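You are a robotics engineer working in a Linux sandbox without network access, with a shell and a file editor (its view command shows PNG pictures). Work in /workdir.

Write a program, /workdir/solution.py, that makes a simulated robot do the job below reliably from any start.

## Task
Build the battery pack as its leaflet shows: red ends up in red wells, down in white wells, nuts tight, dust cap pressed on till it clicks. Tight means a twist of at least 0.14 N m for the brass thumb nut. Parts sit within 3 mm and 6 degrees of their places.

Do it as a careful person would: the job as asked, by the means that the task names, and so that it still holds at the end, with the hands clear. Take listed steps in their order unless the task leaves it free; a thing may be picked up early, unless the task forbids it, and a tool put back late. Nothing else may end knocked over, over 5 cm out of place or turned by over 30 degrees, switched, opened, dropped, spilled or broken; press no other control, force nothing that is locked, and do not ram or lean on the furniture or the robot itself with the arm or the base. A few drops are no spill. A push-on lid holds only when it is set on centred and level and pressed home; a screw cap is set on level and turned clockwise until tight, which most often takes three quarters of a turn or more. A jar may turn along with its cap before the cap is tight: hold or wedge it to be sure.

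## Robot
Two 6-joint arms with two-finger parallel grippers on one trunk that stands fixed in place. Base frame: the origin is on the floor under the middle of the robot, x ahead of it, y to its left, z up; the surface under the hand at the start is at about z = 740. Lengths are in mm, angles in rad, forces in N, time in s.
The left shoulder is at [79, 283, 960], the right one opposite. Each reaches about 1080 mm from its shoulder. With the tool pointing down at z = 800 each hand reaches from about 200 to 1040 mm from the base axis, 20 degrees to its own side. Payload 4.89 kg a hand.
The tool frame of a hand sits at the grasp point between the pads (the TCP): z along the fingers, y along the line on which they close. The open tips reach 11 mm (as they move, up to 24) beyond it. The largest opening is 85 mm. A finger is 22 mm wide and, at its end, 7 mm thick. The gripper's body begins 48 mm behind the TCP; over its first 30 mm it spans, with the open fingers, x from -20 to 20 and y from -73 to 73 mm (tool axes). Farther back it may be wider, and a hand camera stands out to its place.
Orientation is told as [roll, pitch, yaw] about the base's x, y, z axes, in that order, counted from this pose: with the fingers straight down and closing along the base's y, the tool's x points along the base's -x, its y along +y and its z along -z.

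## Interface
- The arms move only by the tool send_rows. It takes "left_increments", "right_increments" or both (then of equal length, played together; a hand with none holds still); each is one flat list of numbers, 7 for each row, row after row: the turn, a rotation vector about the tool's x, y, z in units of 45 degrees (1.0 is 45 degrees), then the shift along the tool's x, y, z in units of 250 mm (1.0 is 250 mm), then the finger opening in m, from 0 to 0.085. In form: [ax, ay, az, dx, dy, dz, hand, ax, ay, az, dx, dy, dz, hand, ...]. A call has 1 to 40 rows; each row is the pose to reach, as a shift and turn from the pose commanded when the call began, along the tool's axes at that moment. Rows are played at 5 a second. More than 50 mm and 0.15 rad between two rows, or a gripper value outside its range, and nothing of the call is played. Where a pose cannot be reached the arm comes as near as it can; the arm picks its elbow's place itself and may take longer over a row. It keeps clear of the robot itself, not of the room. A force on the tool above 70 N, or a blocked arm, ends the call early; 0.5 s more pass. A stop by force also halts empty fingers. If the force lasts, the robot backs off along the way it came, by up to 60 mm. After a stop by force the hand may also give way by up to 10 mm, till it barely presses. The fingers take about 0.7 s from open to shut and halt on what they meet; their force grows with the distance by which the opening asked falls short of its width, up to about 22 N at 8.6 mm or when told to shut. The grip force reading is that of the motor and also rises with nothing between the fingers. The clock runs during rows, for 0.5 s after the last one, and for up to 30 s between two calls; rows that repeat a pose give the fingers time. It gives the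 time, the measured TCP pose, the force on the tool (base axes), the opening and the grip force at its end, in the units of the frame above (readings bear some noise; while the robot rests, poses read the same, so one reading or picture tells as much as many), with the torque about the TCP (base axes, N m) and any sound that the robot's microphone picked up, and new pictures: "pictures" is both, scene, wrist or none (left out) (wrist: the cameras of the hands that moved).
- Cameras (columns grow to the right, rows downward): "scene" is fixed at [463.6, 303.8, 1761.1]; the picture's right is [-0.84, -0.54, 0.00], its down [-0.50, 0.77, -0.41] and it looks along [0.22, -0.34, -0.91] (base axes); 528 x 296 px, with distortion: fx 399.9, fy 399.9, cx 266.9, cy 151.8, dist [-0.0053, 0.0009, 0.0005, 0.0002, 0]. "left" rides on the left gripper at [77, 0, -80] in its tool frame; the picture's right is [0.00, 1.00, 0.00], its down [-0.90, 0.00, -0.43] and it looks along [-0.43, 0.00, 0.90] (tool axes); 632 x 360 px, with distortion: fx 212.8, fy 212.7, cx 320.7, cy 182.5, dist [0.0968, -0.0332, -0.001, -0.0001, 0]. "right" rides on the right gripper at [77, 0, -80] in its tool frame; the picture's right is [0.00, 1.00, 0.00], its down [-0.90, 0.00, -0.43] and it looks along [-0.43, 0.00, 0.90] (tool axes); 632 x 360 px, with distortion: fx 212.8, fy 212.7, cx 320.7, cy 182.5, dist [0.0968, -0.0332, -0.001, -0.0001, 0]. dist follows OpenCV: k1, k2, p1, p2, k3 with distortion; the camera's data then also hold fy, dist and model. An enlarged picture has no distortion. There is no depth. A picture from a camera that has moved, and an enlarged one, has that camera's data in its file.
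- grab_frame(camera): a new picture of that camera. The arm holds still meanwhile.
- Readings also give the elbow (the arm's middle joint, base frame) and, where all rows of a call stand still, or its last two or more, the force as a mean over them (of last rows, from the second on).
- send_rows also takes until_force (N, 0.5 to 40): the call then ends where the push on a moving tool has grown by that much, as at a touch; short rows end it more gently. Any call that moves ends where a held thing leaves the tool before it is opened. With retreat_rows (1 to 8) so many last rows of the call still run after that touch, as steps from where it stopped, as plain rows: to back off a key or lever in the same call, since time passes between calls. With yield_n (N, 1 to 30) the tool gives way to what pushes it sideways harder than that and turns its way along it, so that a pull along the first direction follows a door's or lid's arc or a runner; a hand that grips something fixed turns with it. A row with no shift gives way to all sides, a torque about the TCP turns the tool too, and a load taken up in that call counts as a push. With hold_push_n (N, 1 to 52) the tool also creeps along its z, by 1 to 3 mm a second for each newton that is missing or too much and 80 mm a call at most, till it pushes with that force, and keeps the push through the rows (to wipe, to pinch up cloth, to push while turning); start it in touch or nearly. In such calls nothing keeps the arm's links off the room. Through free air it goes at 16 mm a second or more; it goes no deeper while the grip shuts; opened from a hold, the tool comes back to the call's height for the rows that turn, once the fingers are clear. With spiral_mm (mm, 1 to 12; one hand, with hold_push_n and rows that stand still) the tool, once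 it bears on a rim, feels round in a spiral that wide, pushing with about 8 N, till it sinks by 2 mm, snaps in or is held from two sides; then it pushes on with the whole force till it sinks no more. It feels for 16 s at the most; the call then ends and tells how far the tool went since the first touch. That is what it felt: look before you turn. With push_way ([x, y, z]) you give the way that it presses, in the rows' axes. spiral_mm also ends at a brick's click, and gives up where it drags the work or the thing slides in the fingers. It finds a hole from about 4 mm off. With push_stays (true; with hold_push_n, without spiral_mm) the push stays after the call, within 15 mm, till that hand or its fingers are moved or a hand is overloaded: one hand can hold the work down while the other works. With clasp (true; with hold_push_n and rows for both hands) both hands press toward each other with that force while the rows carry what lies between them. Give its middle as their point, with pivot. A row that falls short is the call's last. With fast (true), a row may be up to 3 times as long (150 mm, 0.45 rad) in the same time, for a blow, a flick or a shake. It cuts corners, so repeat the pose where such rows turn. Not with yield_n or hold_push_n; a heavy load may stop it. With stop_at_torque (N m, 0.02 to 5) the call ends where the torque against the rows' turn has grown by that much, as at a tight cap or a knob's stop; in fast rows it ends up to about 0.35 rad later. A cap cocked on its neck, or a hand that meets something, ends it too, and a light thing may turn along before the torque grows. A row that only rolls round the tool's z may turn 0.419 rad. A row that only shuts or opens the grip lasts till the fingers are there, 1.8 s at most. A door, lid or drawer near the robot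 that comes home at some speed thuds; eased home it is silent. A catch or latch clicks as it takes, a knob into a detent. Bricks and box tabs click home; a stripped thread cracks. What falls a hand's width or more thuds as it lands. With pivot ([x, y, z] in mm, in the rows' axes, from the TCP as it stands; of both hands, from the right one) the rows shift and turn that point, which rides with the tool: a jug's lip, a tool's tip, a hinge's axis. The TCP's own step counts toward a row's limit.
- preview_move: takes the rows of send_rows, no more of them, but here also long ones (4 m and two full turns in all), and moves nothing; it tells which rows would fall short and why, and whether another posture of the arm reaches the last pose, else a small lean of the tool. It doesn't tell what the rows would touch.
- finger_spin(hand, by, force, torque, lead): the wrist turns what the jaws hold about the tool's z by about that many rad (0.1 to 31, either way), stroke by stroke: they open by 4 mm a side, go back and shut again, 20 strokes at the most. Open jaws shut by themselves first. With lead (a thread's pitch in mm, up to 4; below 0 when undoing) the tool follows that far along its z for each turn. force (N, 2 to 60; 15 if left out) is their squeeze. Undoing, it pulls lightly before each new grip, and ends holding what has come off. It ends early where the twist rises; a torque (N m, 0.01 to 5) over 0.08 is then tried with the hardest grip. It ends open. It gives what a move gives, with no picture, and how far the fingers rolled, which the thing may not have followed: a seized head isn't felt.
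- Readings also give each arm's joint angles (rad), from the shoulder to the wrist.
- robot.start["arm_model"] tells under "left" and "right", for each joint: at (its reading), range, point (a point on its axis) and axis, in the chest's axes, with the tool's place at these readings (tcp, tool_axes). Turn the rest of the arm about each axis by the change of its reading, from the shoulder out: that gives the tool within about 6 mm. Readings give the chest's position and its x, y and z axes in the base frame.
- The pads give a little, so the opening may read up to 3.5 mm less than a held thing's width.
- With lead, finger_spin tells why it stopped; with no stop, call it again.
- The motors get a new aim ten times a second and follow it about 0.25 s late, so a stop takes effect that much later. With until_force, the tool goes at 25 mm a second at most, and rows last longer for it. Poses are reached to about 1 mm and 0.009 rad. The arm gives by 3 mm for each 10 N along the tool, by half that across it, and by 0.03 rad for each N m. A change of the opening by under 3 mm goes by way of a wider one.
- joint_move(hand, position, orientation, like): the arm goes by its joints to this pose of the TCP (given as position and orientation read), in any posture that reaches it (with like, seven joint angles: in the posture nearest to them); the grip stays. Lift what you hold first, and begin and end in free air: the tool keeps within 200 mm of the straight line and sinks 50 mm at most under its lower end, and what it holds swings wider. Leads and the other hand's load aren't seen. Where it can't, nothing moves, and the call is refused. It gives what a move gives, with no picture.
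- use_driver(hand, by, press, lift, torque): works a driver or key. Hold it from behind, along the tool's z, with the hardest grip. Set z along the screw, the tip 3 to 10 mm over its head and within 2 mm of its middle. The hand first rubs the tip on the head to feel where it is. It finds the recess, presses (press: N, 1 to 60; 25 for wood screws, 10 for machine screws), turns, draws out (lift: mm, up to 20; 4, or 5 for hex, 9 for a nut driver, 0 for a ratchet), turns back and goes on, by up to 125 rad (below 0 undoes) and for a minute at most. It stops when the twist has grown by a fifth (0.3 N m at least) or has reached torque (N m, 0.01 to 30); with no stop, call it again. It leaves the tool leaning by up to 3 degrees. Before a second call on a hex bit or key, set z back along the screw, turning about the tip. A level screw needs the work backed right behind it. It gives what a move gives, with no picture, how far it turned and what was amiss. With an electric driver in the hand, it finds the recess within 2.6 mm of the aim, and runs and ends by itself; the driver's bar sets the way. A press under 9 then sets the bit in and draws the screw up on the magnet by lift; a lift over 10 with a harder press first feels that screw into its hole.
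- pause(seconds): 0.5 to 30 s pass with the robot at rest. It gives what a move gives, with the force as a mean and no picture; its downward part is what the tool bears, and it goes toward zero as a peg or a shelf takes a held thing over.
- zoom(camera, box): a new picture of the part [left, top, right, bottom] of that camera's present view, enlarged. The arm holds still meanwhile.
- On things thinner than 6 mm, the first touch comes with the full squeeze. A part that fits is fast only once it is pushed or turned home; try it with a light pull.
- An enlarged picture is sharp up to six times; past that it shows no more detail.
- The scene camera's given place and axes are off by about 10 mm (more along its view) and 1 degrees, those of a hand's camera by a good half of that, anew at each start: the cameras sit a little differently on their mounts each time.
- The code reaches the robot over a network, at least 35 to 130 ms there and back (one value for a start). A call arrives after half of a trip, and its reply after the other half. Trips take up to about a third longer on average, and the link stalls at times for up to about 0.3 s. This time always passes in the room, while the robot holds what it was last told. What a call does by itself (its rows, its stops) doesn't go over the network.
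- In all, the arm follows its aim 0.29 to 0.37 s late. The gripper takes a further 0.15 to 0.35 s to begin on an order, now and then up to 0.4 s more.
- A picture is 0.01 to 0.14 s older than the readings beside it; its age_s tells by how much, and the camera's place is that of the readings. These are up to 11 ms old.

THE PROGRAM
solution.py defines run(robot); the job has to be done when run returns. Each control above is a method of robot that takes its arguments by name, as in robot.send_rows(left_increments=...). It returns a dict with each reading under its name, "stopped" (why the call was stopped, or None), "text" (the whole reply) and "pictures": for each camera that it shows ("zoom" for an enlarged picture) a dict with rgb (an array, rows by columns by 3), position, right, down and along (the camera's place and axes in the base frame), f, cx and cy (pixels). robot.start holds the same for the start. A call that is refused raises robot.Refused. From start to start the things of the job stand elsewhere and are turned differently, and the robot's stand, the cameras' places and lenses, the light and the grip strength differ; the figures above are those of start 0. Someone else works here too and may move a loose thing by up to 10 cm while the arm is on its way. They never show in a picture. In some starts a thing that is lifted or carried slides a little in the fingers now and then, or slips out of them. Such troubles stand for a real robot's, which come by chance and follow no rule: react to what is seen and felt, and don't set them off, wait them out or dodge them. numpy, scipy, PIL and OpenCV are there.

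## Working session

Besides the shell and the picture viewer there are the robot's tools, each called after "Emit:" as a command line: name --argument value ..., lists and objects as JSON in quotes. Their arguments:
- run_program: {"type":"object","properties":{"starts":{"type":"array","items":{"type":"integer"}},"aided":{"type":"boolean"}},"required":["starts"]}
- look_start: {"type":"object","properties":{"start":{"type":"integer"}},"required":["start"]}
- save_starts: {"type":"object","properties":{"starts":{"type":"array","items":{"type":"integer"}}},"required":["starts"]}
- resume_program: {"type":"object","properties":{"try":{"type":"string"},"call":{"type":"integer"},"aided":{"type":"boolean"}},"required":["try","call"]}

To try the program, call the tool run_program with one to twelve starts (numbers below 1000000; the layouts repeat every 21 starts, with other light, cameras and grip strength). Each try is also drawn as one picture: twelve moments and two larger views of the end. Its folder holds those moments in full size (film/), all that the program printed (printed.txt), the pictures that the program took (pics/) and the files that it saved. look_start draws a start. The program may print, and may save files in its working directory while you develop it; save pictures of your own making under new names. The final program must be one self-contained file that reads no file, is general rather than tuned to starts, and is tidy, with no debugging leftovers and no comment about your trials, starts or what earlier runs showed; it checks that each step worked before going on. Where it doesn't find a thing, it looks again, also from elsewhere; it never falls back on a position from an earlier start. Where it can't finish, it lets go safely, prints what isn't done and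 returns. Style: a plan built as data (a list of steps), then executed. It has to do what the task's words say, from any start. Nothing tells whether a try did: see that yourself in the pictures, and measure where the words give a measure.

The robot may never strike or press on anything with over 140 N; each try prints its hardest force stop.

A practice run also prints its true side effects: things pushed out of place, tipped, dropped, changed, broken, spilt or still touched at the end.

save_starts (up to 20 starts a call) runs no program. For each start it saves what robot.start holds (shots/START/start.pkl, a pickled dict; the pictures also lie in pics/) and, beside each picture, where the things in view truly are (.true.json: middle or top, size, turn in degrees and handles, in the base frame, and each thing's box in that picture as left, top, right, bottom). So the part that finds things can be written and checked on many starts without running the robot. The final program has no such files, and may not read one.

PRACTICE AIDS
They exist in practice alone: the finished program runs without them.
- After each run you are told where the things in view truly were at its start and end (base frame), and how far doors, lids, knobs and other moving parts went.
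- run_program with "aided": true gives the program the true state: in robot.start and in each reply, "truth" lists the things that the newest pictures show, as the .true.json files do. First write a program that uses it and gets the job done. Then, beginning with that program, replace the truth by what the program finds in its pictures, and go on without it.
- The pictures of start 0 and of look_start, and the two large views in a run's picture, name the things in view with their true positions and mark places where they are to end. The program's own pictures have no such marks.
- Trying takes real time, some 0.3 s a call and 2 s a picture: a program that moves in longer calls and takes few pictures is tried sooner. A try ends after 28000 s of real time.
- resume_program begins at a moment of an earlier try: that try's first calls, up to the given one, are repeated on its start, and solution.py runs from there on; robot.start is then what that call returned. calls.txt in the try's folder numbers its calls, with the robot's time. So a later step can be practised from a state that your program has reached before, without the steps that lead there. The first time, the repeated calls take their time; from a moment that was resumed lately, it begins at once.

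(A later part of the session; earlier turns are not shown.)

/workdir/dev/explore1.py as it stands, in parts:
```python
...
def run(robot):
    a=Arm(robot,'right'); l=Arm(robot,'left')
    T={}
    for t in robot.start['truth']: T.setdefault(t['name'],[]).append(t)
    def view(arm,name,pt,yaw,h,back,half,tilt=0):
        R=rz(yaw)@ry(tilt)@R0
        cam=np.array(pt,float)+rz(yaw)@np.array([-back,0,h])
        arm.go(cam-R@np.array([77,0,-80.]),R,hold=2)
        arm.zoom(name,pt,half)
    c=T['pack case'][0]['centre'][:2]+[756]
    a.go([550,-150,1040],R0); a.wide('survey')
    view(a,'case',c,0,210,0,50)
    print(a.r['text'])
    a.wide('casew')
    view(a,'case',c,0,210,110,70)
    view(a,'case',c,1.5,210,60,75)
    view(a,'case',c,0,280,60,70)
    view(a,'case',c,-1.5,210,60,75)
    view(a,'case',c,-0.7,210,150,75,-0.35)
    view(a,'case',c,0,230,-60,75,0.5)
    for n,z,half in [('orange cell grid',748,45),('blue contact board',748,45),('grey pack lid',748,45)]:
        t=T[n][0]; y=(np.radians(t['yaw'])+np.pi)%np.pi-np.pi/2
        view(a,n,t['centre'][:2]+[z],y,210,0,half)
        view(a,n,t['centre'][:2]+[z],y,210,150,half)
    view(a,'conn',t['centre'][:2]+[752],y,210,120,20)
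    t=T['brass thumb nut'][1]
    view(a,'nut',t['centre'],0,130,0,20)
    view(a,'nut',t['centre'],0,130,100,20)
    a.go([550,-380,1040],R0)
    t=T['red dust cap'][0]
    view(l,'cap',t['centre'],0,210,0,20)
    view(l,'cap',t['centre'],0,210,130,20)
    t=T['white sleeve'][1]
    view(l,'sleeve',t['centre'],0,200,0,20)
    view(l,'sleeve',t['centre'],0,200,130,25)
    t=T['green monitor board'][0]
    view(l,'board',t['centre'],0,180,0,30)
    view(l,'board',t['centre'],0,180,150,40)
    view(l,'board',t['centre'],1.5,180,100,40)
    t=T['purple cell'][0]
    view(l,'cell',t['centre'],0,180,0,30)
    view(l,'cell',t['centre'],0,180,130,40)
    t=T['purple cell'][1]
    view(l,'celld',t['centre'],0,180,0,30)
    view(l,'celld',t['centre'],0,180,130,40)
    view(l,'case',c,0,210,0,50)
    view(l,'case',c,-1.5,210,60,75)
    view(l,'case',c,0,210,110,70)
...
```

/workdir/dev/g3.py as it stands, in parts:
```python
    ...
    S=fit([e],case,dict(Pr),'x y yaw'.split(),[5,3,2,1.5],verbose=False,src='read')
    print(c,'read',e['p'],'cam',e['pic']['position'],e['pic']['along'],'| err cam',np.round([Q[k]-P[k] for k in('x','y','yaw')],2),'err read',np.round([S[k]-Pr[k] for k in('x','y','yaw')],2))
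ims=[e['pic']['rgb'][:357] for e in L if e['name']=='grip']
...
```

View /workdir/v/a.png

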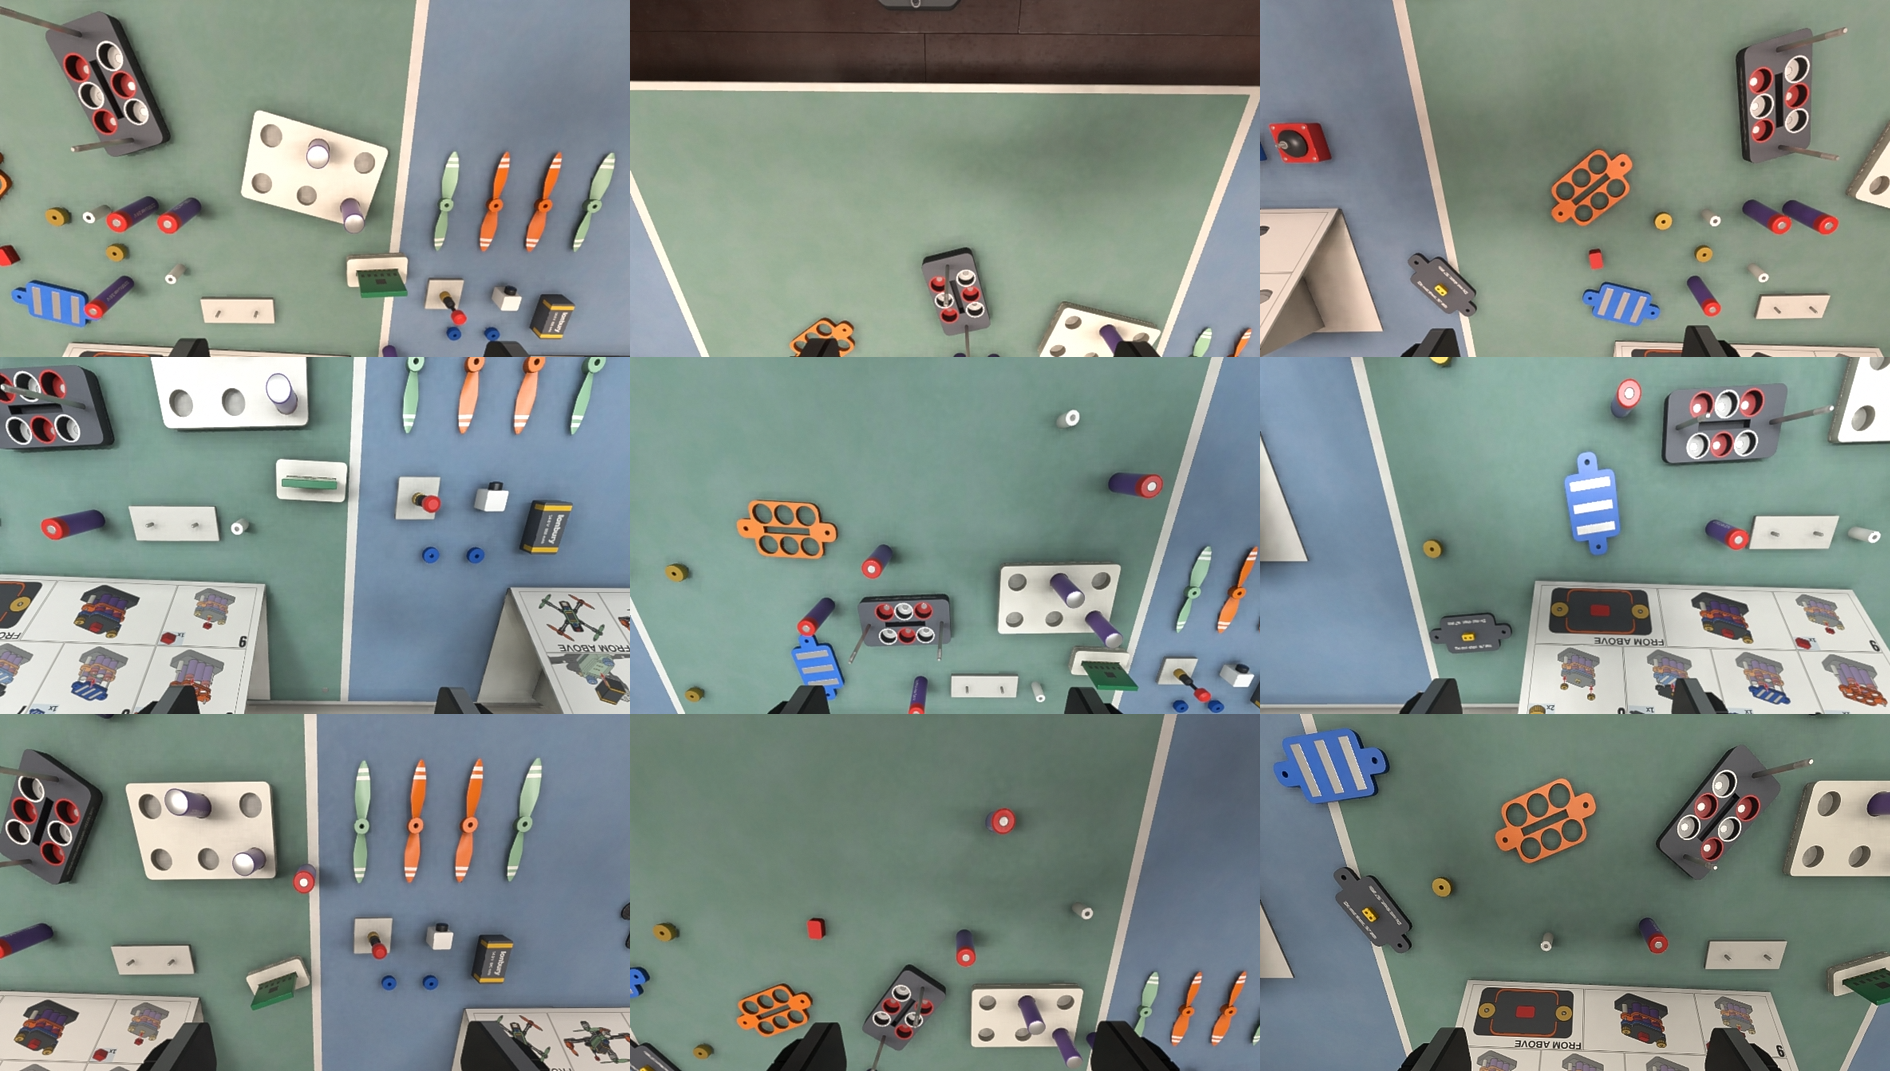

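```bash
cd /workdir; mkdir -p src; cat > src/a_shapes.py <<'EOF'
"""Builds the battery pack that the leaflet shows.

The hand cameras survey the table and calibrate themselves on the pack case. Every part is then
found by its colours, measured by fitting its outline to an enlarged picture, measured again in
the fingers, set in its place with a force-guarded move and checked there.
Lengths are in mm, angles in rad, forces in N; poses are 4 x 4 matrices.
"""
import itertools
from dataclasses import dataclass, field, replace
from functools import cached_property

import cv2
import numpy as np
from scipy import ndimage
from scipy.optimize import least_squares
from scipy.spatial.transform import Rotation

TABLE = 740.0


class Trouble(Exception):
    """An attempt did not work; the step may be tried again."""


# ---------------------------------------------------------------- poses

def pose(position=(0, 0, 0), turn=(0, 0, 0)):
    result = np.eye(4)
    result[:3, :3] = cv2.Rodrigues(np.array(turn, float))[0]
    result[:3, 3] = position
    return result


def shift(x=0.0, y=0.0, z=0.0):
    return pose((x, y, z))


def spin(angle):
    return pose(turn=(0, 0, angle))


def inverse(frame):
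    return np.linalg.inv(frame)


def carry(frame, points):
    return np.asarray(points, float) @ frame[:3, :3].T + frame[:3, 3]


def turn_of(frame):
    return Rotation.from_matrix(frame[:3, :3]).as_rotvec()


def heading(frame):
    return np.arctan2(frame[1, 0], frame[0, 0])


def tilt(frame):
    return np.arccos(np.clip(frame[2, 2], -1, 1))


def wrap(angle, period=2 * np.pi):
    return (angle + period / 2) % period - period / 2


def apart(a, b):
    """The level distance between two poses."""
    return np.linalg.norm(a[:2, 3] - b[:2, 3])


DOWN = pose(turn=(0, np.pi, 0))


def tool_pose(position, yaw=0.0, lean=0.0):
    """Fingers down, turned by yaw, their tips leaning away from the hand camera by lean."""
    return shift(*position) @ spin(yaw) @ pose(turn=(0, -lean, 0)) @ DOWN


def yaw_of(tool):
    return np.arctan2(-tool[0, 1], tool[1, 1])


# ---------------------------------------------------------------- shapes

@dataclass(frozen=True)
class Prism:
    """An upright prism on a rounded rectangle. One that is not solid is a hole or a marking."""
    hx: float
    hy: float
    corner: float
    z0: float
    z1: float
    colour: str = ''
    x: float = 0.0
    y: float = 0.0
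    solid: bool = True

    def distance(self, points):
        """The signed distance from the prism's wall, seen from above."""
        dx = np.abs(points[..., 0] - self.x) - self.hx + self.corner
        dy = np.abs(points[..., 1] - self.y) - self.hy + self.corner
        return (np.hypot(np.maximum(dx, 0), np.maximum(dy, 0))
                + np.minimum(np.maximum(dx, dy), 0) - self.corner)

    @cached_property
    def contour(self):
        arcs = []
        for k, (sx, sy) in enumerate([(1, 1), (-1, 1), (-1, -1), (1, -1)]):
            angle = (k + np.linspace(0, 1, 25)) * np.pi / 2
            arcs.append(np.c_[self.x + sx * (self.hx - self.corner) + self.corner * np.cos(angle),
                              self.y + sy * (self.hy - self.corner) + self.corner * np.sin(angle)])
        return np.vstack(arcs + [arcs[0][:1]])

    def outline(self, z, spacing):
        """Evenly spaced points round the prism at height z, and their tangents."""
        run = np.r_[0, np.cumsum(np.linalg.norm(np.diff(self.contour, axis=0), axis=1) + 1e-9)]
        count = max(16, int(run[-1] / spacing))
        where = (np.arange(count) + 0.5) * run[-1] / count

        def at(s):
            return np.c_[np.interp(s, run, self.contour[:, 0]),
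                         np.interp(s, run, self.contour[:, 1]), np.full(count, float(z))]
        tangents = at(where + 0.2) - at(where - 0.2)
        return at(where), tangents / np.linalg.norm(tangents, axis=1)[:, None]

    def flanks(self, eye, spacing):
        """The two upright lines in which the prism's wall ends for an eye at this point."""
        rays = self.contour - eye[:2]
        ahead = np.array([self.x, self.y]) - eye[:2]
        angles = np.arctan2(rays @ [-ahead[1], ahead[0]], rays @ ahead)
        heights = np.arange(self.z0 + spacing, self.z1 - spacing / 2, spacing)
        points = np.array([[*self.contour[k], z] for k in (angles.argmin(), angles.argmax())
                           for z in heights]).reshape(-1, 3)
        return points, np.tile([0.0, 0.0, 1.0], (len(points), 1))

    def hides(self, points, eye, margin):
        """Which of the points lie behind the prism, grown by margin, for an eye at this point."""
        rays = eye - points
        rise = np.where(np.abs(rays[:, 2]) < 1e-6, 1e-6, rays[:, 2])
        ends = np.sort([(self.z0 - margin - points[:, 2]) / rise,
                        (self.z1 + margin - points[:, 2]) / rise], axis=0).clip(0, 1)
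        level = rays[:, :2]
        square = (level ** 2).sum(1) + 1e-9
        nearest = (([self.x, self.y] - points[:, :2]) * level).sum(1) / square
        span = np.hypot(self.hx, self.hy) / np.sqrt(square)
        along = np.clip(nearest + np.linspace(-1, 1, 13)[:, None] * span, *ends)
        inside = self.distance(points[:, :2] + along[..., None] * level) < margin
        return inside.any(0) & (ends[1] > ends[0])


def rod(radius, z0, z1, colour='', x=0.0, y=0.0):
    return Prism(radius, radius, radius, z0, z1, colour, x, y)


def mark(hx, hy, corner, z, colour='', x=0.0, y=0.0):
    return Prism(hx, hy, corner, z, z, colour, x, y, solid=False)


def spot(radius, z, colour='', x=0.0, y=0.0):
    return mark(radius, radius, radius, z, colour, x, y)


@dataclass(frozen=True, eq=False)
class Shape:
    """A part, with its origin in the middle of its foot; later prisms paint over earlier ones."""
    name: str
    prisms: tuple
    levels: tuple = ()          # heights at which its colours are looked for
    period: float = np.pi       # turn after which it looks the same; 0 for a round part
    spacing: float = 1.0        # between the points of its edges

    @cached_property
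    def solids(self):
        return [p for p in self.prisms if p.solid]

    @cached_property
    def height(self):
        return max(p.z1 for p in self.prisms)

    @cached_property
    def radius(self):
        return max(np.linalg.norm(p.contour, axis=1).max() for p in self.prisms)

    def outlines(self, end):
        found = []
        for prism in self.prisms if end == 'z1' else self.solids:
            z = getattr(prism, end)
            points, tangents = prism.outline(z, self.spacing)
            free = np.ones(len(points), bool)
            for other in self.solids:
                if prism.solid and other is not prism and other.z0 <= z <= other.z1:
                    free &= other.distance(points) > -0.05
            found.append((points[free], tangents[free]))
        return found

    @cached_property
    def rims(self):
        return self.outlines('z1')

    @cached_property
    def feet(self):
        return self.outlines('z0')

    def edges(self, eye, feet=False):
        """Points and tangents of the edges that the shape shows to an eye in its own frame."""
        lines = self.rims + (self.feet if feet else [])
        lines += [p.flanks(eye, self.spacing) for p in self.solids
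                  if p.z1 - p.z0 > 10 and p.distance(eye) > 5]
        points, tangents = (np.vstack(column) for column in zip(*lines))
        seen = np.ones(len(points), bool)
        for prism in self.solids:
            seen &= ~prism.hides(points, eye, -0.2)
        return points[seen], tangents[seen]

    def paint(self, points, z):
        """The colours at these points of the shape's section at height z."""
        colours = np.full(points.shape[:-1], '', object)
        for prism in self.prisms:
            if prism.z0 <= z <= prism.z1:
                colours[prism.distance(points) < 0] = prism.colour
        return colours

    def distance(self, points):
        """How far these points of its own frame are from the shape or the space under it."""
        return np.min([np.maximum(p.distance(points), points[..., 2] - p.z1)
                       for p in self.solids], axis=0)


WELLS = [(x, y) for y in (18.0, -18.0) for x in (0.0, 25.0, -25.0)]
STUDS = (48.0, -48.0)
DECK, WELL_FLOOR, SLOT_FLOOR, STUD_TOP = 20.0, 6.0, 8.0, 107.0


def plate(hx, hy, colour):
    """A flat part with an ear for each stud."""
    return (Prism(hx, hy, 8, 0, 8, colour), Prism(58, 11, 9, 0, 8, colour),
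            *(spot(3, 8, '', x) for x in STUDS))


CASE = Shape('pack case', (
    Prism(59, 33, 8, 0, DECK, 'dark'), mark(26.55, 4.05, 0.1, DECK, 'dark'),
    *(spot(r, DECK, 'well', x, y) for x, y in WELLS for r in (12.15, 10.8)),
    *(rod(2.47, DECK, STUD_TOP - 2, '', x) for x in STUDS)), (DECK,), spacing=2.0)
CELL_RED_UP = Shape('cell', (rod(10.5, 0, 70, 'purple'), spot(4, 70)), (15, 40), 0)
CELL_RED_DOWN = Shape('cell', (rod(10.5, 0, 70, 'purple'),), (15, 40), 0)
BOARD = Shape('monitor board', (Prism(26, 3.5, 0.7, 0, 64, 'green'),), (30, 55), spacing=1.5)
SLEEVE = Shape('sleeve', (rod(6.5, 0, 32, 'white'), spot(2.85, 32)), (10, 22, 32), 0, 0.7)
GRID = Shape('cell grid', (*plate(40, 32.5, 'orange'), mark(27.1, 4.4, 0.1, 8),
                           *(spot(11.5, 8, '', x, y) for x, y in WELLS)), (8,), spacing=2.0)
CONTACTS = Shape('contact board', (*plate(38, 29, 'blue'),
                                   *(mark(5, 23, 0.1, 8, '', x) for x in (-25, 0, 25))),
                 (8,), spacing=1.5)
LID = Shape('lid', (*plate(38, 29, 'dark'), Prism(8, 4.5, 2, 8, 17, 'yellow'),
                    *(spot(1.75, 17, 'yellow', x) for x in (-3.6, 3.6))), (8,), spacing=1.5)
NUT = Shape('thumb nut', (rod(10.7, 0, 12, 'yellow'), spot(2.73, 12)), (12,), 0, 0.8)
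CAP = Shape('dust cap', (Prism(11.5, 8, 3, 0, 14, 'red'),), (5, 13), spacing=0.8)


def tip_reach(gap):
    """How far the finger tips stand beyond the TCP at this opening."""
    return np.sqrt(56.8 ** 2 - (gap / 2 - 5.4) ** 2) - 32.3


def gripper(gap):
    """The fingers, their links, the body and the camera of a hand, in its tool frame."""
    tip, y = tip_reach(gap), gap / 2
    prisms = [rod(39, -200, -88), Prism(20, 72, 3, -90, tip - 72),
              Prism(10, 21, 1, -125, -83, x=-48)]
    for side in (1, -1):
        prisms += [Prism(11, 3.5, 1, tip - 38, tip, y=side * (y + 3.5)),
                   Prism(7.5, 3.5, 1, tip - 38, tip - 6, y=side * (y + 10)),
                   Prism(14, 10, 1, tip - 48, tip - 37, y=side * (y + 10)),
                   Prism(18, 22, 1, tip - 72, tip - 46, y=side * (0.8 * y + 24))]
    return Shape('hand', tuple(prisms), spacing=7.0)


CAMERA_BODY = Prism(28, 15, 2, -115, -72, x=68)
EOF
cat > src/b_vision.py <<'EOF'


# ---------------------------------------------------------------- pictures

MAT_TINT = np.array([0.80, 1.0, 0.85], np.float32)


class Camera:
    """What is learnt about a hand camera: the error of its mount and how it sees the green mat."""

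    def __init__(self, name, picture):
        self.name = name
        self.lens = picture
        self.error = np.eye(4)
        self.mat = MAT_TINT * 140
        self.offsets = []

    def learn_tint(self, views):
        pixels = np.vstack([view.rgb[::4, ::4].reshape(-1, 3) for view in views])
        hue, saturation, value = cv2.cvtColor(pixels[None] / np.float32(255), cv2.COLOR_RGB2HSV)[0].T
        mat = (hue > 70) & (hue < 180) & (saturation > 0.08) & (saturation < 0.45) & (value > 0.2)
        if mat.sum() > 500:
            self.mat = np.median(pixels[mat], axis=0).astype(np.float32)
        for view in views:
            view.__dict__.pop('colours', None)

    @property
    def mount(self):
        """The camera's pose in the tool frame."""
        first = self.offsets[0]
        rest = [inverse(first) @ offset for offset in self.offsets]
        return first @ pose(np.mean([r[:3, 3] for r in rest], axis=0),
                            np.mean([turn_of(r) for r in rest], axis=0)) @ self.error


def camera_pose(picture):
    axes = np.array([picture['right'], picture['down'], picture['along']], float).T
    return pose(picture['position'], Rotation.from_matrix(axes).as_rotvec())


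class View:
    """An enlarged picture of a hand camera, with the fingers that stand in it."""

    def __init__(self, picture, camera, tool, gap):
        self.rgb = np.ascontiguousarray(picture['rgb'])
        self.focal = picture['f']
        self.centre = np.array([picture['cx'], picture['cy']])
        self.told = camera_pose(picture)
        self.camera = camera
        self.fingers = gripper(gap)
        camera.offsets.append(inverse(tool) @ self.told)

    @property
    def frame(self):
        return self.told @ self.camera.error

    @cached_property
    def tool(self):
        return self.frame @ inverse(self.camera.mount)

    def project(self, points, frame=np.eye(4)):
        """The pixels of points that are given in this frame."""
        local = carry(inverse(self.frame) @ frame, points)
        return self.focal * local[..., :2] / np.maximum(local[..., 2:], 1) + self.centre

    def inside(self, pixels, border=4):
        size = np.array(self.rgb.shape[1::-1])
        return ((pixels > border) & (pixels < size - 1 - border)).all(-1)

    def unhidden(self, points, frame, others=()):
        """Which points of this frame no finger and none of the other (shape, pose) pairs hide."""
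        seen = self.inside(self.project(points, frame))
        for shape, place in [(self.fingers, self.tool), *others]:
            local = carry(inverse(place) @ frame, points)
            eye = (inverse(place) @ self.frame)[:3, 3]
            for prism in shape.solids:
                seen &= ~prism.hides(local, eye, 0.6)
        return seen

    @cached_property
    def smooth(self):
        return cv2.GaussianBlur(np.sqrt(self.rgb / np.float32(255)), (0, 0), 0.8)

    @cached_property
    def colours(self):
        """Masks of the colours that matter, judged against the look of the mat."""
        rgb = cv2.GaussianBlur(self.rgb, (0, 0), 0.6) * (MAT_TINT / self.camera.mat)
        hue, sat, value = cv2.split(cv2.cvtColor(rgb.astype(np.float32), cv2.COLOR_RGB2HSV))
        greenish = (hue > 95) & (hue < 175)
        masks = {
            'red': ((hue > 335) | (hue < 12)) & (sat > 0.25) & (value > 0.35),
            'orange': (hue >= 12) & (hue < 36) & (sat > 0.33) & (value > 0.5),
            'yellow': (hue >= 34) & (hue < 68) & (sat > 0.33) & (value > 0.3),
            'green': greenish & (sat > 0.38),
            'blue': (hue > 200) & (hue < 240) & (sat > 0.45) & (value > 0.6),
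            'purple': (hue >= 242) & (hue < 300) & (sat > 0.25),
            'white': (sat < 0.13) & (value > 0.95),
            'dark': (value < 0.9) & ((sat < 0.1) | (~greenish & (sat < 0.2)) | (value < 0.25)),
            'floor': (value > 0.3) & ((greenish & (sat > 0.11) & (sat < 0.38))
                                      | ((hue > 190) & (hue < 232) & (sat > 0.17) & (sat < 0.48)))}
        masks['well'] = masks['red'] | masks['white']
        return {name: mask.astype(np.uint8) * 255 for name, mask in masks.items()}

    @cached_property
    def open_pixels(self):
        """A mask of where no finger stands in the picture."""
        mask = np.full(self.rgb.shape[:2], 255, np.uint8)
        for prism in self.fingers.solids[3:]:
            corners = [[*xy, z] for xy in prism.contour[::12] for z in (prism.z0, prism.z1)]
            hull = cv2.convexHull(self.project(corners, self.tool).clip(-9e3, 9e3).astype(np.int32))
            cv2.fillConvexPoly(mask, hull, 0)
        return cv2.erode(mask, np.ones((9, 9), np.uint8))

    def share(self, colour, points, frame):
        """How many of these points show this colour, as a share of those in the picture."""
        pixels = self.project(points, frame)
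        u, v = np.round(pixels[self.inside(pixels)]).astype(int).T
        return self.colours[colour][v, u].mean() / 255 if len(u) else 0.0


# ---------------------------------------------------------------- fitting outlines

@dataclass
class Fit:
    pose: np.ndarray
    support: float      # share of the expected edge points at which the pictures show an edge
    count: int          # of expected edge points
    matches: list


def expected_edges(view, shape, frame, others, feet):
    """The edge points that a view should show of a shape, their pixels and their normals there."""
    points, tangents = shape.edges((inverse(frame) @ view.frame)[:3, 3], feet)
    seen = view.unhidden(points, frame, others)
    points, tangents = points[seen], tangents[seen]
    pixels = view.project(points, frame)
    along = view.project(points + 0.1 * tangents, frame) - pixels
    along /= np.linalg.norm(along, axis=1)[:, None] + 1e-9
    return points, pixels, np.c_[along[:, 1], -along[:, 0]]


def nearest_edges(view, pixels, normals, reach):
    """How far along each normal the picture's edge lies, and whether there is one."""
    steps = np.arange(-np.ceil(reach) - 1, np.ceil(reach) + 1.1, 0.5)
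    profile = 0
    for aside in (-1.5, 0, 1.5):
        at = (pixels[:, None] + steps[:, None] * normals[:, None]
              + aside * (normals[:, ::-1] * [1, -1])[:, None]).astype(np.float32)
        profile += cv2.remap(view.smooth, at, None, cv2.INTER_LINEAR,
                             borderMode=cv2.BORDER_REPLICATE) / 3
    slope = np.linalg.norm(profile[:, 2:] - profile[:, :-2], axis=2)
    before, here, after, steps = slope[:, :-2], slope[:, 1:-1], slope[:, 2:], steps[2:-2]
    peaks = here * (here >= before) * (here >= after)
    best = np.argmax(np.sqrt(peaks) * np.exp(-(steps / reach) ** 2), axis=1)
    a, b, c, peak = (values[np.arange(len(best)), best] for values in (before, here, after, peaks))
    offset = steps[best] + 0.25 * np.clip((a - c) / np.minimum(a - 2 * b + c, -1e-9), -2, 2)
    return offset, peak > 0.012


def search(view, shape, frame, spans, others=(), feet=False):
    """The pose near frame at which the shape's edges meet most edges of the picture.

    spans gives (half range, step) for some of the six motions x, y, z and the turns about them.
    """
    points, pixels, normals = expected_edges(view, shape, frame, others, feet)
    if len(points) < 12:
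        return frame
    pick = np.linspace(0, len(points) - 1, min(len(points), 220)).astype(int)
    points, normals = points[pick], normals[pick].astype(np.float32)
    scale = view.focal / np.linalg.norm(frame[:3, 3] - view.frame[:3, 3])
    blur = max(0.8, 0.3 * scale * min(step for k, (_, step) in spans.items() if k < 3))
    image = cv2.GaussianBlur(view.smooth, (0, 0), blur)
    du, dv = (cv2.Sobel(image, cv2.CV_32F, *order) * blur / 8 for order in ((1, 0), (0, 1)))
    tensor = np.dstack([(du * du).sum(2), 2 * (du * dv).sum(2), (dv * dv).sum(2)])
    weights = np.c_[normals[:, 0] ** 2, normals[:, 0] * normals[:, 1], normals[:, 1] ** 2]
    axes = [np.linspace(-spans[k][0], spans[k][0], 2 * round(spans[k][0] / spans[k][1]) + 1)
            if k in spans else [0.0] for k in range(6)]
    shifts = np.array(list(itertools.product(*axes[:3])))
    middle = np.array([0, 0, shape.height / 2])
    best, best_score = frame, -1
    for turn in itertools.product(*axes[3:]):
        turned = pose(middle, turn) @ pose(-middle)
        at = view.project(carry(turned, points) + shifts[:, None], frame).astype(np.float32)
        across = (cv2.remap(tensor, at, None, cv2.INTER_LINEAR) * weights).sum(2).clip(0)
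        scores = (across / (across + 0.02 ** 2)).mean(1)
        if scores.max() > best_score:
            best, best_score = frame @ pose(shifts[scores.argmax()]) @ turned, scores.max()
    return best


def refine(views, shape, frame, sigmas, others=(), feet=False, reach=1.2):
    """Fits a shape's edges to the views; sigmas tell how free each of its six motions is."""
    sigmas, motion = np.array(sigmas, float), np.zeros(6)
    matches, count, good = [], 0, 0

    def moved(by):
        return frame @ pose(by[:3], by[3:])

    def misfit(by):
        return np.concatenate([((view.project(points, moved(by)) - pixels) * normals).sum(1) / scale
                               for view, points, pixels, normals, scale in matches])

    for width in (reach, 0.6 * reach, 0.4, 0.35):
        matches, count = [], 0
        for view in views:
            points, pixels, normals = expected_edges(view, shape, moved(motion), others, feet)
            if len(points):
                scale = view.focal / np.linalg.norm(frame[:3, 3] - view.frame[:3, 3])
                offset, found = nearest_edges(view, pixels, normals, max(2.0, width * scale))
                pixels = pixels + offset[:, None] * normals
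                matches.append((view, points[found], pixels[found], normals[found], scale))
                count += len(points)
        if sum(len(match[1]) for match in matches) < 12:
            return Fit(frame, 0.0, count, [])
        for _ in range(4):
            errors = misfit(motion)
            slopes = np.array([misfit(motion + 0.01 * step) - errors
                               for step in np.diag(sigmas)]).T / 0.01
            weights = 1 / (1 + (3 * errors / width) ** 2) / 0.4 ** 2
            motion -= sigmas * np.linalg.solve(slopes.T * weights @ slopes + np.eye(6),
                                               slopes.T * weights @ errors + motion / sigmas)
        good = (np.abs(misfit(motion)) < 0.3).sum()
    return Fit(moved(motion), good / count, count, matches)


FIXED = 1e-4
ON_TABLE = (5, 5, FIXED, FIXED, FIXED, 0.2)
FREE = (10, 10, 10, 0.1, 0.1, 0.2)


def calibrate(views, guesses):
    """Finds the error of a camera's mount from its views of the case, and the case's pose."""
    camera = views[0].camera
    fits = []
    for view, guess in zip(views, guesses):
        guess = search(view, CASE, guess, {0: (7.5, 1.5), 1: (7.5, 1.5), 2: (16, 4), 5: (0.12, 0.03)})
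        fits.append(refine([view], CASE, refine([view], CASE, guess, FREE, reach=2.0).pose, FREE))
    if min(fit.support for fit in fits) < 0.5:
        raise Trouble('the case is not clear in every picture')
    case = guesses[0]
    values = np.r_[camera.error[:3, 3], turn_of(camera.error), case[:2, 3], heading(case)]

    def apply(values):
        camera.error = pose(values[:3], values[3:6])
        return pose((*values[6:8], TABLE), (0, 0, values[8]))

    def misfit(values):
        place = apply(values)
        return np.concatenate([((view.project(points, place) - pixels) * normals).sum(1) / scale
                               for fit in fits for view, points, pixels, normals, scale in fit.matches])

    values = least_squares(misfit, values, x_scale='jac').x
    values = least_squares(misfit, values, x_scale='jac', loss='cauchy', f_scale=0.2).x
    error = np.median(np.abs(misfit(values)))
    case = apply(values)
    for view in views:
        view.__dict__.pop('tool', None)
    if error > 0.25:
        camera.error = np.eye(4)
        raise Trouble('the pictures of the case do not agree')
    return case


# ---------------------------------------------------------------- searching the table

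class Chart:
    """Views laid over a level grid, to find parts by their colours and to tell where it is free."""

    def __init__(self, views, corner=(300, -620), size=(900, 1240), step=2.0):
        self.views, self.corner, self.step = views, np.array(corner, float), step
        self.size = (int(size[1] / step), int(size[0] / step))
        self.cache = {}

    def lay(self, view, mask, z):
        """A mask of a view as it falls on the level z over the table; rows run along x."""
        plane = np.array([[0, self.step, self.corner[0]], [self.step, 0, self.corner[1]],
                          [0, 0, TABLE + z], [0, 0, 1]])
        lens = np.array([[view.focal, 0, view.centre[0]], [0, view.focal, view.centre[1]], [0, 0, 1]])
        mapping = lens @ (inverse(view.frame) @ plane)[:3]
        laid = cv2.warpPerspective(mask, mapping, self.size,
                                   flags=cv2.INTER_LINEAR | cv2.WARP_INVERSE_MAP)
        columns, rows = np.arange(self.size[0]), np.arange(self.size[1])[:, None]
        ahead = mapping[2, 0] * columns + mapping[2, 1] * rows + mapping[2, 2] > 0
        return laid * ahead / np.float32(255)

    def share(self, colour, z):
        """For each place at this level, the share of the views that show the colour there."""
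        if (colour, z) not in self.cache:
            votes = sum(self.lay(view, view.open_pixels & view.colours[colour] if colour
                                 else view.open_pixels, z) for view in self.views)
            self.cache[colour, z] = votes / np.maximum(self.share('', z), 1) if colour else votes
        return self.cache[colour, z]

    def find(self, shape, most=8):
        """The places that look most like the shape, best first, as (score, pose)."""
        half = int((shape.radius + 7) / self.step)
        axis = np.arange(-half, half + 1) * self.step
        grid = np.dstack([*np.meshgrid(axis, axis, indexing='ij'), np.zeros((len(axis),) * 2)])
        yaws = np.arange(0, shape.period, min(0.3, 7 / shape.radius)) if shape.period else [0.0]
        best, best_yaw = np.full(self.size[::-1], -1, np.float32), np.zeros(self.size[::-1])
        for yaw in yaws:
            local = carry(spin(-yaw), grid)
            near = shape.distance(local) < 7
            scores = []
            for z in shape.levels:
                painted = shape.paint(local, z)
                for colour in set(painted.flat) - {''}:
                    own = painted == colour
                    kernel = own / own.sum() - (near & ~own) / (near & ~own).sum()
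                    scores.append(cv2.filter2D(self.share(colour, z), -1, kernel.astype(np.float32)))
            score = np.mean(scores, axis=0)
            best_yaw[score > best] = yaw
            best = np.maximum(best, score)
        found = []
        for _ in range(most):
            row, column = np.unravel_index(best.argmax(), best.shape)
            x, y = self.corner + self.step * np.array([row, column])
            found.append((best.max(), pose((x, y, TABLE), (0, 0, best_yaw[row, column]))))
            cv2.circle(best, (int(column), int(row)), int(max(shape.radius, 20) / self.step), -1, -1)
        return found
EOF
cat > dev/lib.py <<'EOF'
import glob,pickle,json,time,sys
for f in sorted(glob.glob('/workdir/src/[a-z]_*.py')): exec(compile(open(f).read(),f,'exec'))
from PIL import Image
def overlay(view,shape,frame,others=(),feet=False,im=None,col=(255,0,255)):
    im=view.rgb.copy() if im is None else im
    for u,v in expected_edges(view,shape,frame,others,feet)[1]:
        cv2.circle(im,(int(round(u*16)),int(round(v*16))),12,col,-1,cv2.LINE_AA,4)
    return im
def sheet(ims,out,cols=3,scale=1):
    ims=[cv2.resize(i,(int(632*scale),int(357*scale)),interpolation=cv2.INTER_AREA) for i in ims]
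    while len(ims)%cols: ims.append(0*ims[0])
    Image.fromarray(np.vstack([np.hstack(ims[i:i+cols]) for i in range(0,len(ims),cols)])).save(out)
def truth(s):
    T={}
    for c in ['scene','left','right']:
        for t in json.load(open(f'/workdir/shots/{s}/pics/000_{c}.true.json'))['things']: T[(t['name'],tuple(t['centre']))]=t
    return list(T.values())
EOF
cat > dev/t1.py <<'EOF'
from lib import *
names={'pack case':CASE,'purple cell':CELL_RED_UP,'green monitor board':BOARD,'white sleeve':SLEEVE,'orange cell grid':GRID,'blue contact board':CONTACTS,'grey pack lid':LID,'brass thumb nut':NUT,'red dust cap':CAP}
for s in map(int,sys.argv[1:]):
    L=pickle.load(open(f'../runs/006_start{s}/log.pkl','rb'));T=truth(s)
    cams={n:Camera(n,None) for n in('left','right')}
    V=[]
    for e in L:
        t=np.eye(4);t[:3,:3]=e['R'];t[:3,3]=e['p'];v=View(e['pic'],cams[e['side']],t,85);v.name=e['name'];V.append(v)
    for n,c in cams.items(): c.learn_tint([v for v in V if v.camera is c and v.name=='survey'])
    S=[v for v in V if v.name=='survey']
    t0=time.time();f=Chart(S,step=4).find(CASE,2);print('---',s,'case',[(round(float(a),2),b[:2,3].round(),round(np.degrees(heading(b)))) for a,b in f],round(time.time()-t0,1),[c.mat for c in cams.values()])
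    for n,c in cams.items():
        C=[v for v in V if v.camera is c and v.name=='case'];t0=time.time()
        G=[Chart([v],f[0][1][:2,3]-110,(220,220)).find(CASE,1)[0][1] for v in C]
        G=[g@spin(np.pi*round((heading(G[0])-heading(g))/np.pi)) for g in G]
        try:
            case=calibrate(C,G); print(n,c.error[:3,3].round(1),(turn_of(c.error)*1000).round(),case[:2,3].round(2),round(np.degrees(heading(case)),2),[round(float(refine([v],CASE,case,ON_TABLE).support),2) for v in C],round(time.time()-t0,1))
        except Trouble as x: print(n,x)
    ch=Chart(S);t0=time.time()
    for n,sh in names.items():
        tt=[t for t in T if t['name']==n];o=[]
        for sc,p in ch.find(sh,len(tt)+1):
            d=[np.linalg.norm(p[:2,3]-t['centre'][:2]) for t in tt];k=np.argmin(d)
            o.append(f"{sc:.2f}/{d[k]:.0f}"+(f"/{np.degrees(wrap(heading(p)-np.radians(tt[k]['yaw']),np.pi)):.0f}" if sh.period and d[k]<20 else ''))
        print('  ',sh.name,' '.join(o),end=' |')
    print(round(time.time()-t0,1))
EOF
cd dev; python3 t1.py 0 1 2 3 4 5 6 7 8 9
```

```text
--- 0 case [(0.53, array([592., -40.]), 87), (0.33, array([ 752., -560.]), 56)] 1.9 [array([139., 162., 138.], dtype=float32), array([101., 126., 110.], dtype=float32)]
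left [  0.5   5.9 -11.3] [8. 5. 6.] [592.64 -43.4 ] 89.06 [0.89, 0.82, 0.85, 0.84] 4.7
right [-1.5 -1.2 -9.7] [ -1. -12.  -4.] [591.95 -43.26] 89.31 [0.89, 0.84, 0.86, 0.92] 5.0
   pack case 0.55/2/-2 0.31/708 |   cell 0.45/4 0.40/1 0.38/2 0.36/3 0.21/4 0.21/1 0.16/165 |   monitor board 0.28/3/-3 0.20/25 |   sleeve 0.46/2 0.43/1 0.43/554 |   cell grid 0.66/2/-1 0.20/60 |   contact board 0.76/2/1 0.20/288 |   lid 0.81/1/2 0.52/816 |   thumb nut 0.78/2 0.62/100 0.58/1 |   dust cap 0.72/1/1 0.47/539 |14.3
--- 1 case [(0.4, array([796., -24.]), 12), (0.31, array([ 788., -616.]), 130)] 1.8 [array([110., 134., 121.], dtype=float32), array([102., 121., 109.], dtype=float32)]
left [-3.6  6.1  7.3] [-2. -3.  1.] [806.   -29.35] 13.69 [0.9, 0.88, 0.9, 0.93] 5.2
right [-0.6  2.1 17.5] [-4. -1.  7.] [806.38 -29.38] 13.47 [0.87, 0.85, 0.9, 0.9] 5.4
   pack case 0.49/1/-2 0.32/554 |   cell 0.41/4 0.39/1 0.38/3 0.35/2 0.32/2 0.29/1 0.15/142 |   monitor board 0.37/3/-2 0.23/25 |   sleeve 0.44/2 0.43/380 0.42/1 |   cell grid 0.72/2/1 0.20/60 |   contact board 0.63/2/4 0.25/578 |   lid 0.79/1/-0 0.53/696 |   thumb nut 0.73/2 0.72/2 0.62/251 |   dust cap 0.75/0/2 0.55/287 |14.3
--- 2 case [(0.56, array([636., -16.]), 6), (0.35, array([984., 532.]), 43)] 1.7 [array([119., 142., 125.], dtype=float32), array([127., 150., 134.], dtype=float32)]
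left [ 0.5 -0.4 -4.6] [-0.  2. -4.] [637.28 -15.38] 10.19 [0.86, 0.84, 0.81, 0.9] 6.5
right [ 0.1  5.3 -2. ] [10. -2. -1.] [637.54 -15.6 ] 9.95 [0.88, 0.83, 0.88, 0.9] 5.9
   pack case 0.56/1/2 0.35/656 |   cell 0.50/3 0.48/5 0.38/1 0.38/1 0.31/3 0.31/4 0.16/161 |   monitor board 0.25/10/-19 0.18/24 |   sleeve 0.48/1 0.45/0 0.42/642 |   cell grid 0.68/2/-1 0.20/59 |   contact board 0.78/1/-1 0.20/438 |   lid 0.80/1/3 0.51/711 |   thumb nut 0.80/1 0.73/1 0.67/147 |   dust cap 0.77/0/-0 0.47/150 |15.0
--- 3 case [(0.36, array([652.,  44.]), 93), (0.35, array([864., 616.]), 56)] 1.7 [array([126., 157., 146.], dtype=float32), array([124., 154., 143.], dtype=float32)]
left [ 1.3 -1.6  0.4] [-3.  3. -8.] [655.26  44.57] 92.85 [0.89, 0.8, 0.88, 0.89] 5.9
right [  6.6  -0.1 -11.6] [10.  0. -2.] [655.27  44.  ] 92.94 [0.81, 0.79, 0.8, 0.78] 5.7
   pack case 0.54/1/-0 0.35/612 |   cell 0.36/2 0.35/3 0.35/1 0.34/1 0.29/2 0.26/5 0.20/99 |   monitor board 0.29/4/4 0.17/32 |   sleeve 0.52/1 0.49/1 0.42/272 |   cell grid 0.69/1/3 0.20/62 |   contact board 0.69/1/-2 0.24/495 |   lid 0.82/1/2 0.49/867 |   thumb nut 0.73/1 0.71/2 0.69/125 |   dust cap 0.79/1/6 0.52/335 |15.3
--- 4 case [(0.47, array([712.,  28.]), 179), (0.31, array([ 900., -588.]), 173)] 1.7 [array([120., 141., 124.], dtype=float32), array([133., 156., 135.], dtype=float32)]
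left [-0.1 -1.4 11.3] [ 1.  5. -8.] [718.19  30.37] -178.91 [0.89, 0.92, 0.9, 0.95] 5.7
right [-0.2  2.7  0.6] [-2.  1.  6.] [717.8   30.83] 0.89 [0.89, 0.86, 0.87, 0.88] 5.4
   pack case 0.54/1/-2 0.30/705 |   cell 0.38/2 0.36/3 0.36/1 0.36/1 0.27/5 0.18/137 0.18/6 |   monitor board 0.39/1/3 0.22/25 |   sleeve 0.49/629 0.48/312 0.47/1 |   cell grid 0.70/1/-3 0.22/800 |   contact board 0.68/0/-3 0.21/367 |   lid 0.80/1/-2 0.45/706 |   thumb nut 0.69/378 0.54/0 0.50/1 |   dust cap 0.76/1/1 0.70/356 |12.5
--- 5 case [(0.45, array([700., -36.]), 56), (0.3, array([908., 492.]), 93)] 1.5 [array([118., 136., 114.], dtype=float32), array([110., 128., 107.], dtype=float32)]
left [-3.5  5.6 -3.9] [-6.  9. -1.] [704.16 -36.23] 55.26 [0.83, 0.79, 0.84, 0.9] 4.1
right [1.2 4.  5.8] [ 0.  7. -3.] [704.39 -35.69] 55.19 [0.9, 0.86, 0.91, 0.91] 4.3
   pack case 0.57/1/1 0.30/575 |   cell 0.42/0 0.37/3 0.26/1 0.25/0 0.25/2 0.25/1 0.16/251 |   monitor board 0.33/5/-6 0.21/31 |   sleeve 0.51/3 0.47/2 0.45/579 |   cell grid 0.65/0/2 0.20/60 |   contact board 0.56/3/1 0.12/632 |   lid 0.77/2/4 0.50/712 |   thumb nut 0.78/2 0.72/1 0.58/131 |   dust cap 0.76/1/-10 0.54/216 |12.8
--- 6 case [(0.44, array([700.,  36.]), 142), (0.33, array([ 740., -576.]), 56)] 1.6 [array([109., 130., 116.], dtype=float32), array([104., 125., 111.], dtype=float32)]
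left [-4.6  9.1  5.7] [15. -7.  4.] [705.05  32.39] 143.1 [0.93, 0.83, 0.8, 0.91] 4.9
right [-1.8  3.6  1.6] [-6.  1. -3.] [705.15  33.22] 142.94 [0.87, 0.78, 0.89, 0.89] 6.0
   pack case 0.56/1/-1 0.31/377 |   cell 0.43/3 0.38/2 0.32/4 0.31/0 0.28/4 0.23/2 0.16/103 |   monitor board 0.31/4/-3 0.20/25 |   sleeve 0.49/1 0.46/555 0.41/296 |   cell grid 0.68/2/-0 0.20/61 |   contact board 0.67/1/-0 0.21/248 |   lid 0.80/1/1 0.53/916 |   thumb nut 0.77/2 0.69/3 0.68/98 |   dust cap 0.72/1/-3 0.45/441 |15.2
--- 7 case [(0.47, array([456.,  60.]), 111), (0.31, array([908., 500.]), 93)] 1.7 [array([104., 128., 120.], dtype=float32), array([105., 130., 122.], dtype=float32)]
left [-5.   8.2 -0.1] [ -6.   8. -11.] [467.18  54.  ] 114.69 [0.83, 0.81, 0.78, 0.81] 5.3
right [ 0.1  3.1 -5.4] [-7.  1. -2.] [467.53  53.66] 114.44 [0.86, 0.71, 0.88, 0.87] 5.3
   pack case 0.59/1/3 0.32/711 |   cell 0.36/1 0.35/0 0.34/3 0.33/2 0.27/1 0.18/5 0.15/169 |   monitor board 0.24/6/-4 0.16/23 |   sleeve 0.50/2 0.39/1 0.37/406 |   cell grid 0.74/1/0 0.21/60 |   contact board 0.73/1/-2 0.13/801 |   lid 0.82/1/-1 0.49/712 |   thumb nut 0.73/2 0.63/1 0.59/149 |   dust cap 0.69/0/4 0.54/589 |15.5
--- 8 case [(0.37, array([692., 116.]), 19), (0.32, array([ 528., -580.]), 93)] 1.8 [array([140., 157., 138.], dtype=float32), array([136., 149., 130.], dtype=float32)]
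left [-7.9 -0.4 14.2] [ 6.  1. -9.] [695.95 106.76] 15.71 [0.87, 0.85, 0.85, 0.87] 5.0
right [ 4.3 -1.6 -5.6] [2. 5. 9.] [696.71 107.07] 15.72 [0.87, 0.82, 0.87, 0.91] 4.8
   pack case 0.56/1/3 0.34/703 |   cell 0.46/3 0.35/3 0.34/4 0.32/9 0.29/9 0.28/6 0.15/34 |   monitor board 0.26/13/-32 0.23/24 |   sleeve 0.45/0 0.42/564 0.41/707 |   cell grid 0.64/1/3 0.23/712 |   contact board 0.75/1/3 0.19/503 |   lid 0.77/1/-0 0.49/787 |   thumb nut 0.75/2 0.75/1 0.72/312 |   dust cap 0.71/1/8 0.46/347 |13.5
--- 9 case [(0.54, array([528., -40.]), 68), (0.28, array([872., 508.]), 93)] 1.7 [array([111., 131., 117.], dtype=float32), array([109., 136., 125.], dtype=float32)]
left [-4.1 -2.1  6.3] [ 2.  3. -1.] [530.45 -42.54] 67.67 [0.85, 0.75, 0.73, 0.81] 5.5
right [-0.8 -2.4  6.9] [-6.  2. -6.] [531.02 -42.18] 67.38 [0.88, 0.83, 0.78, 0.86] 5.2
   pack case 0.63/1/0 0.29/642 |   cell 0.41/2 0.39/1 0.36/1 0.34/5 0.33/3 0.27/1 0.20/156 |   monitor board 0.25/3/9 0.16/23 |   sleeve 0.51/1 0.47/746 0.40/371 |   cell grid 0.63/4/-2 0.19/59 |   contact board 0.45/1/-2 0.14/421 |   lid 0.79/2/-2 0.48/134 |   thumb nut 0.82/1 0.74/4 0.59/97 |   dust cap 0.76/2/-3 0.54/255 |14.1
```

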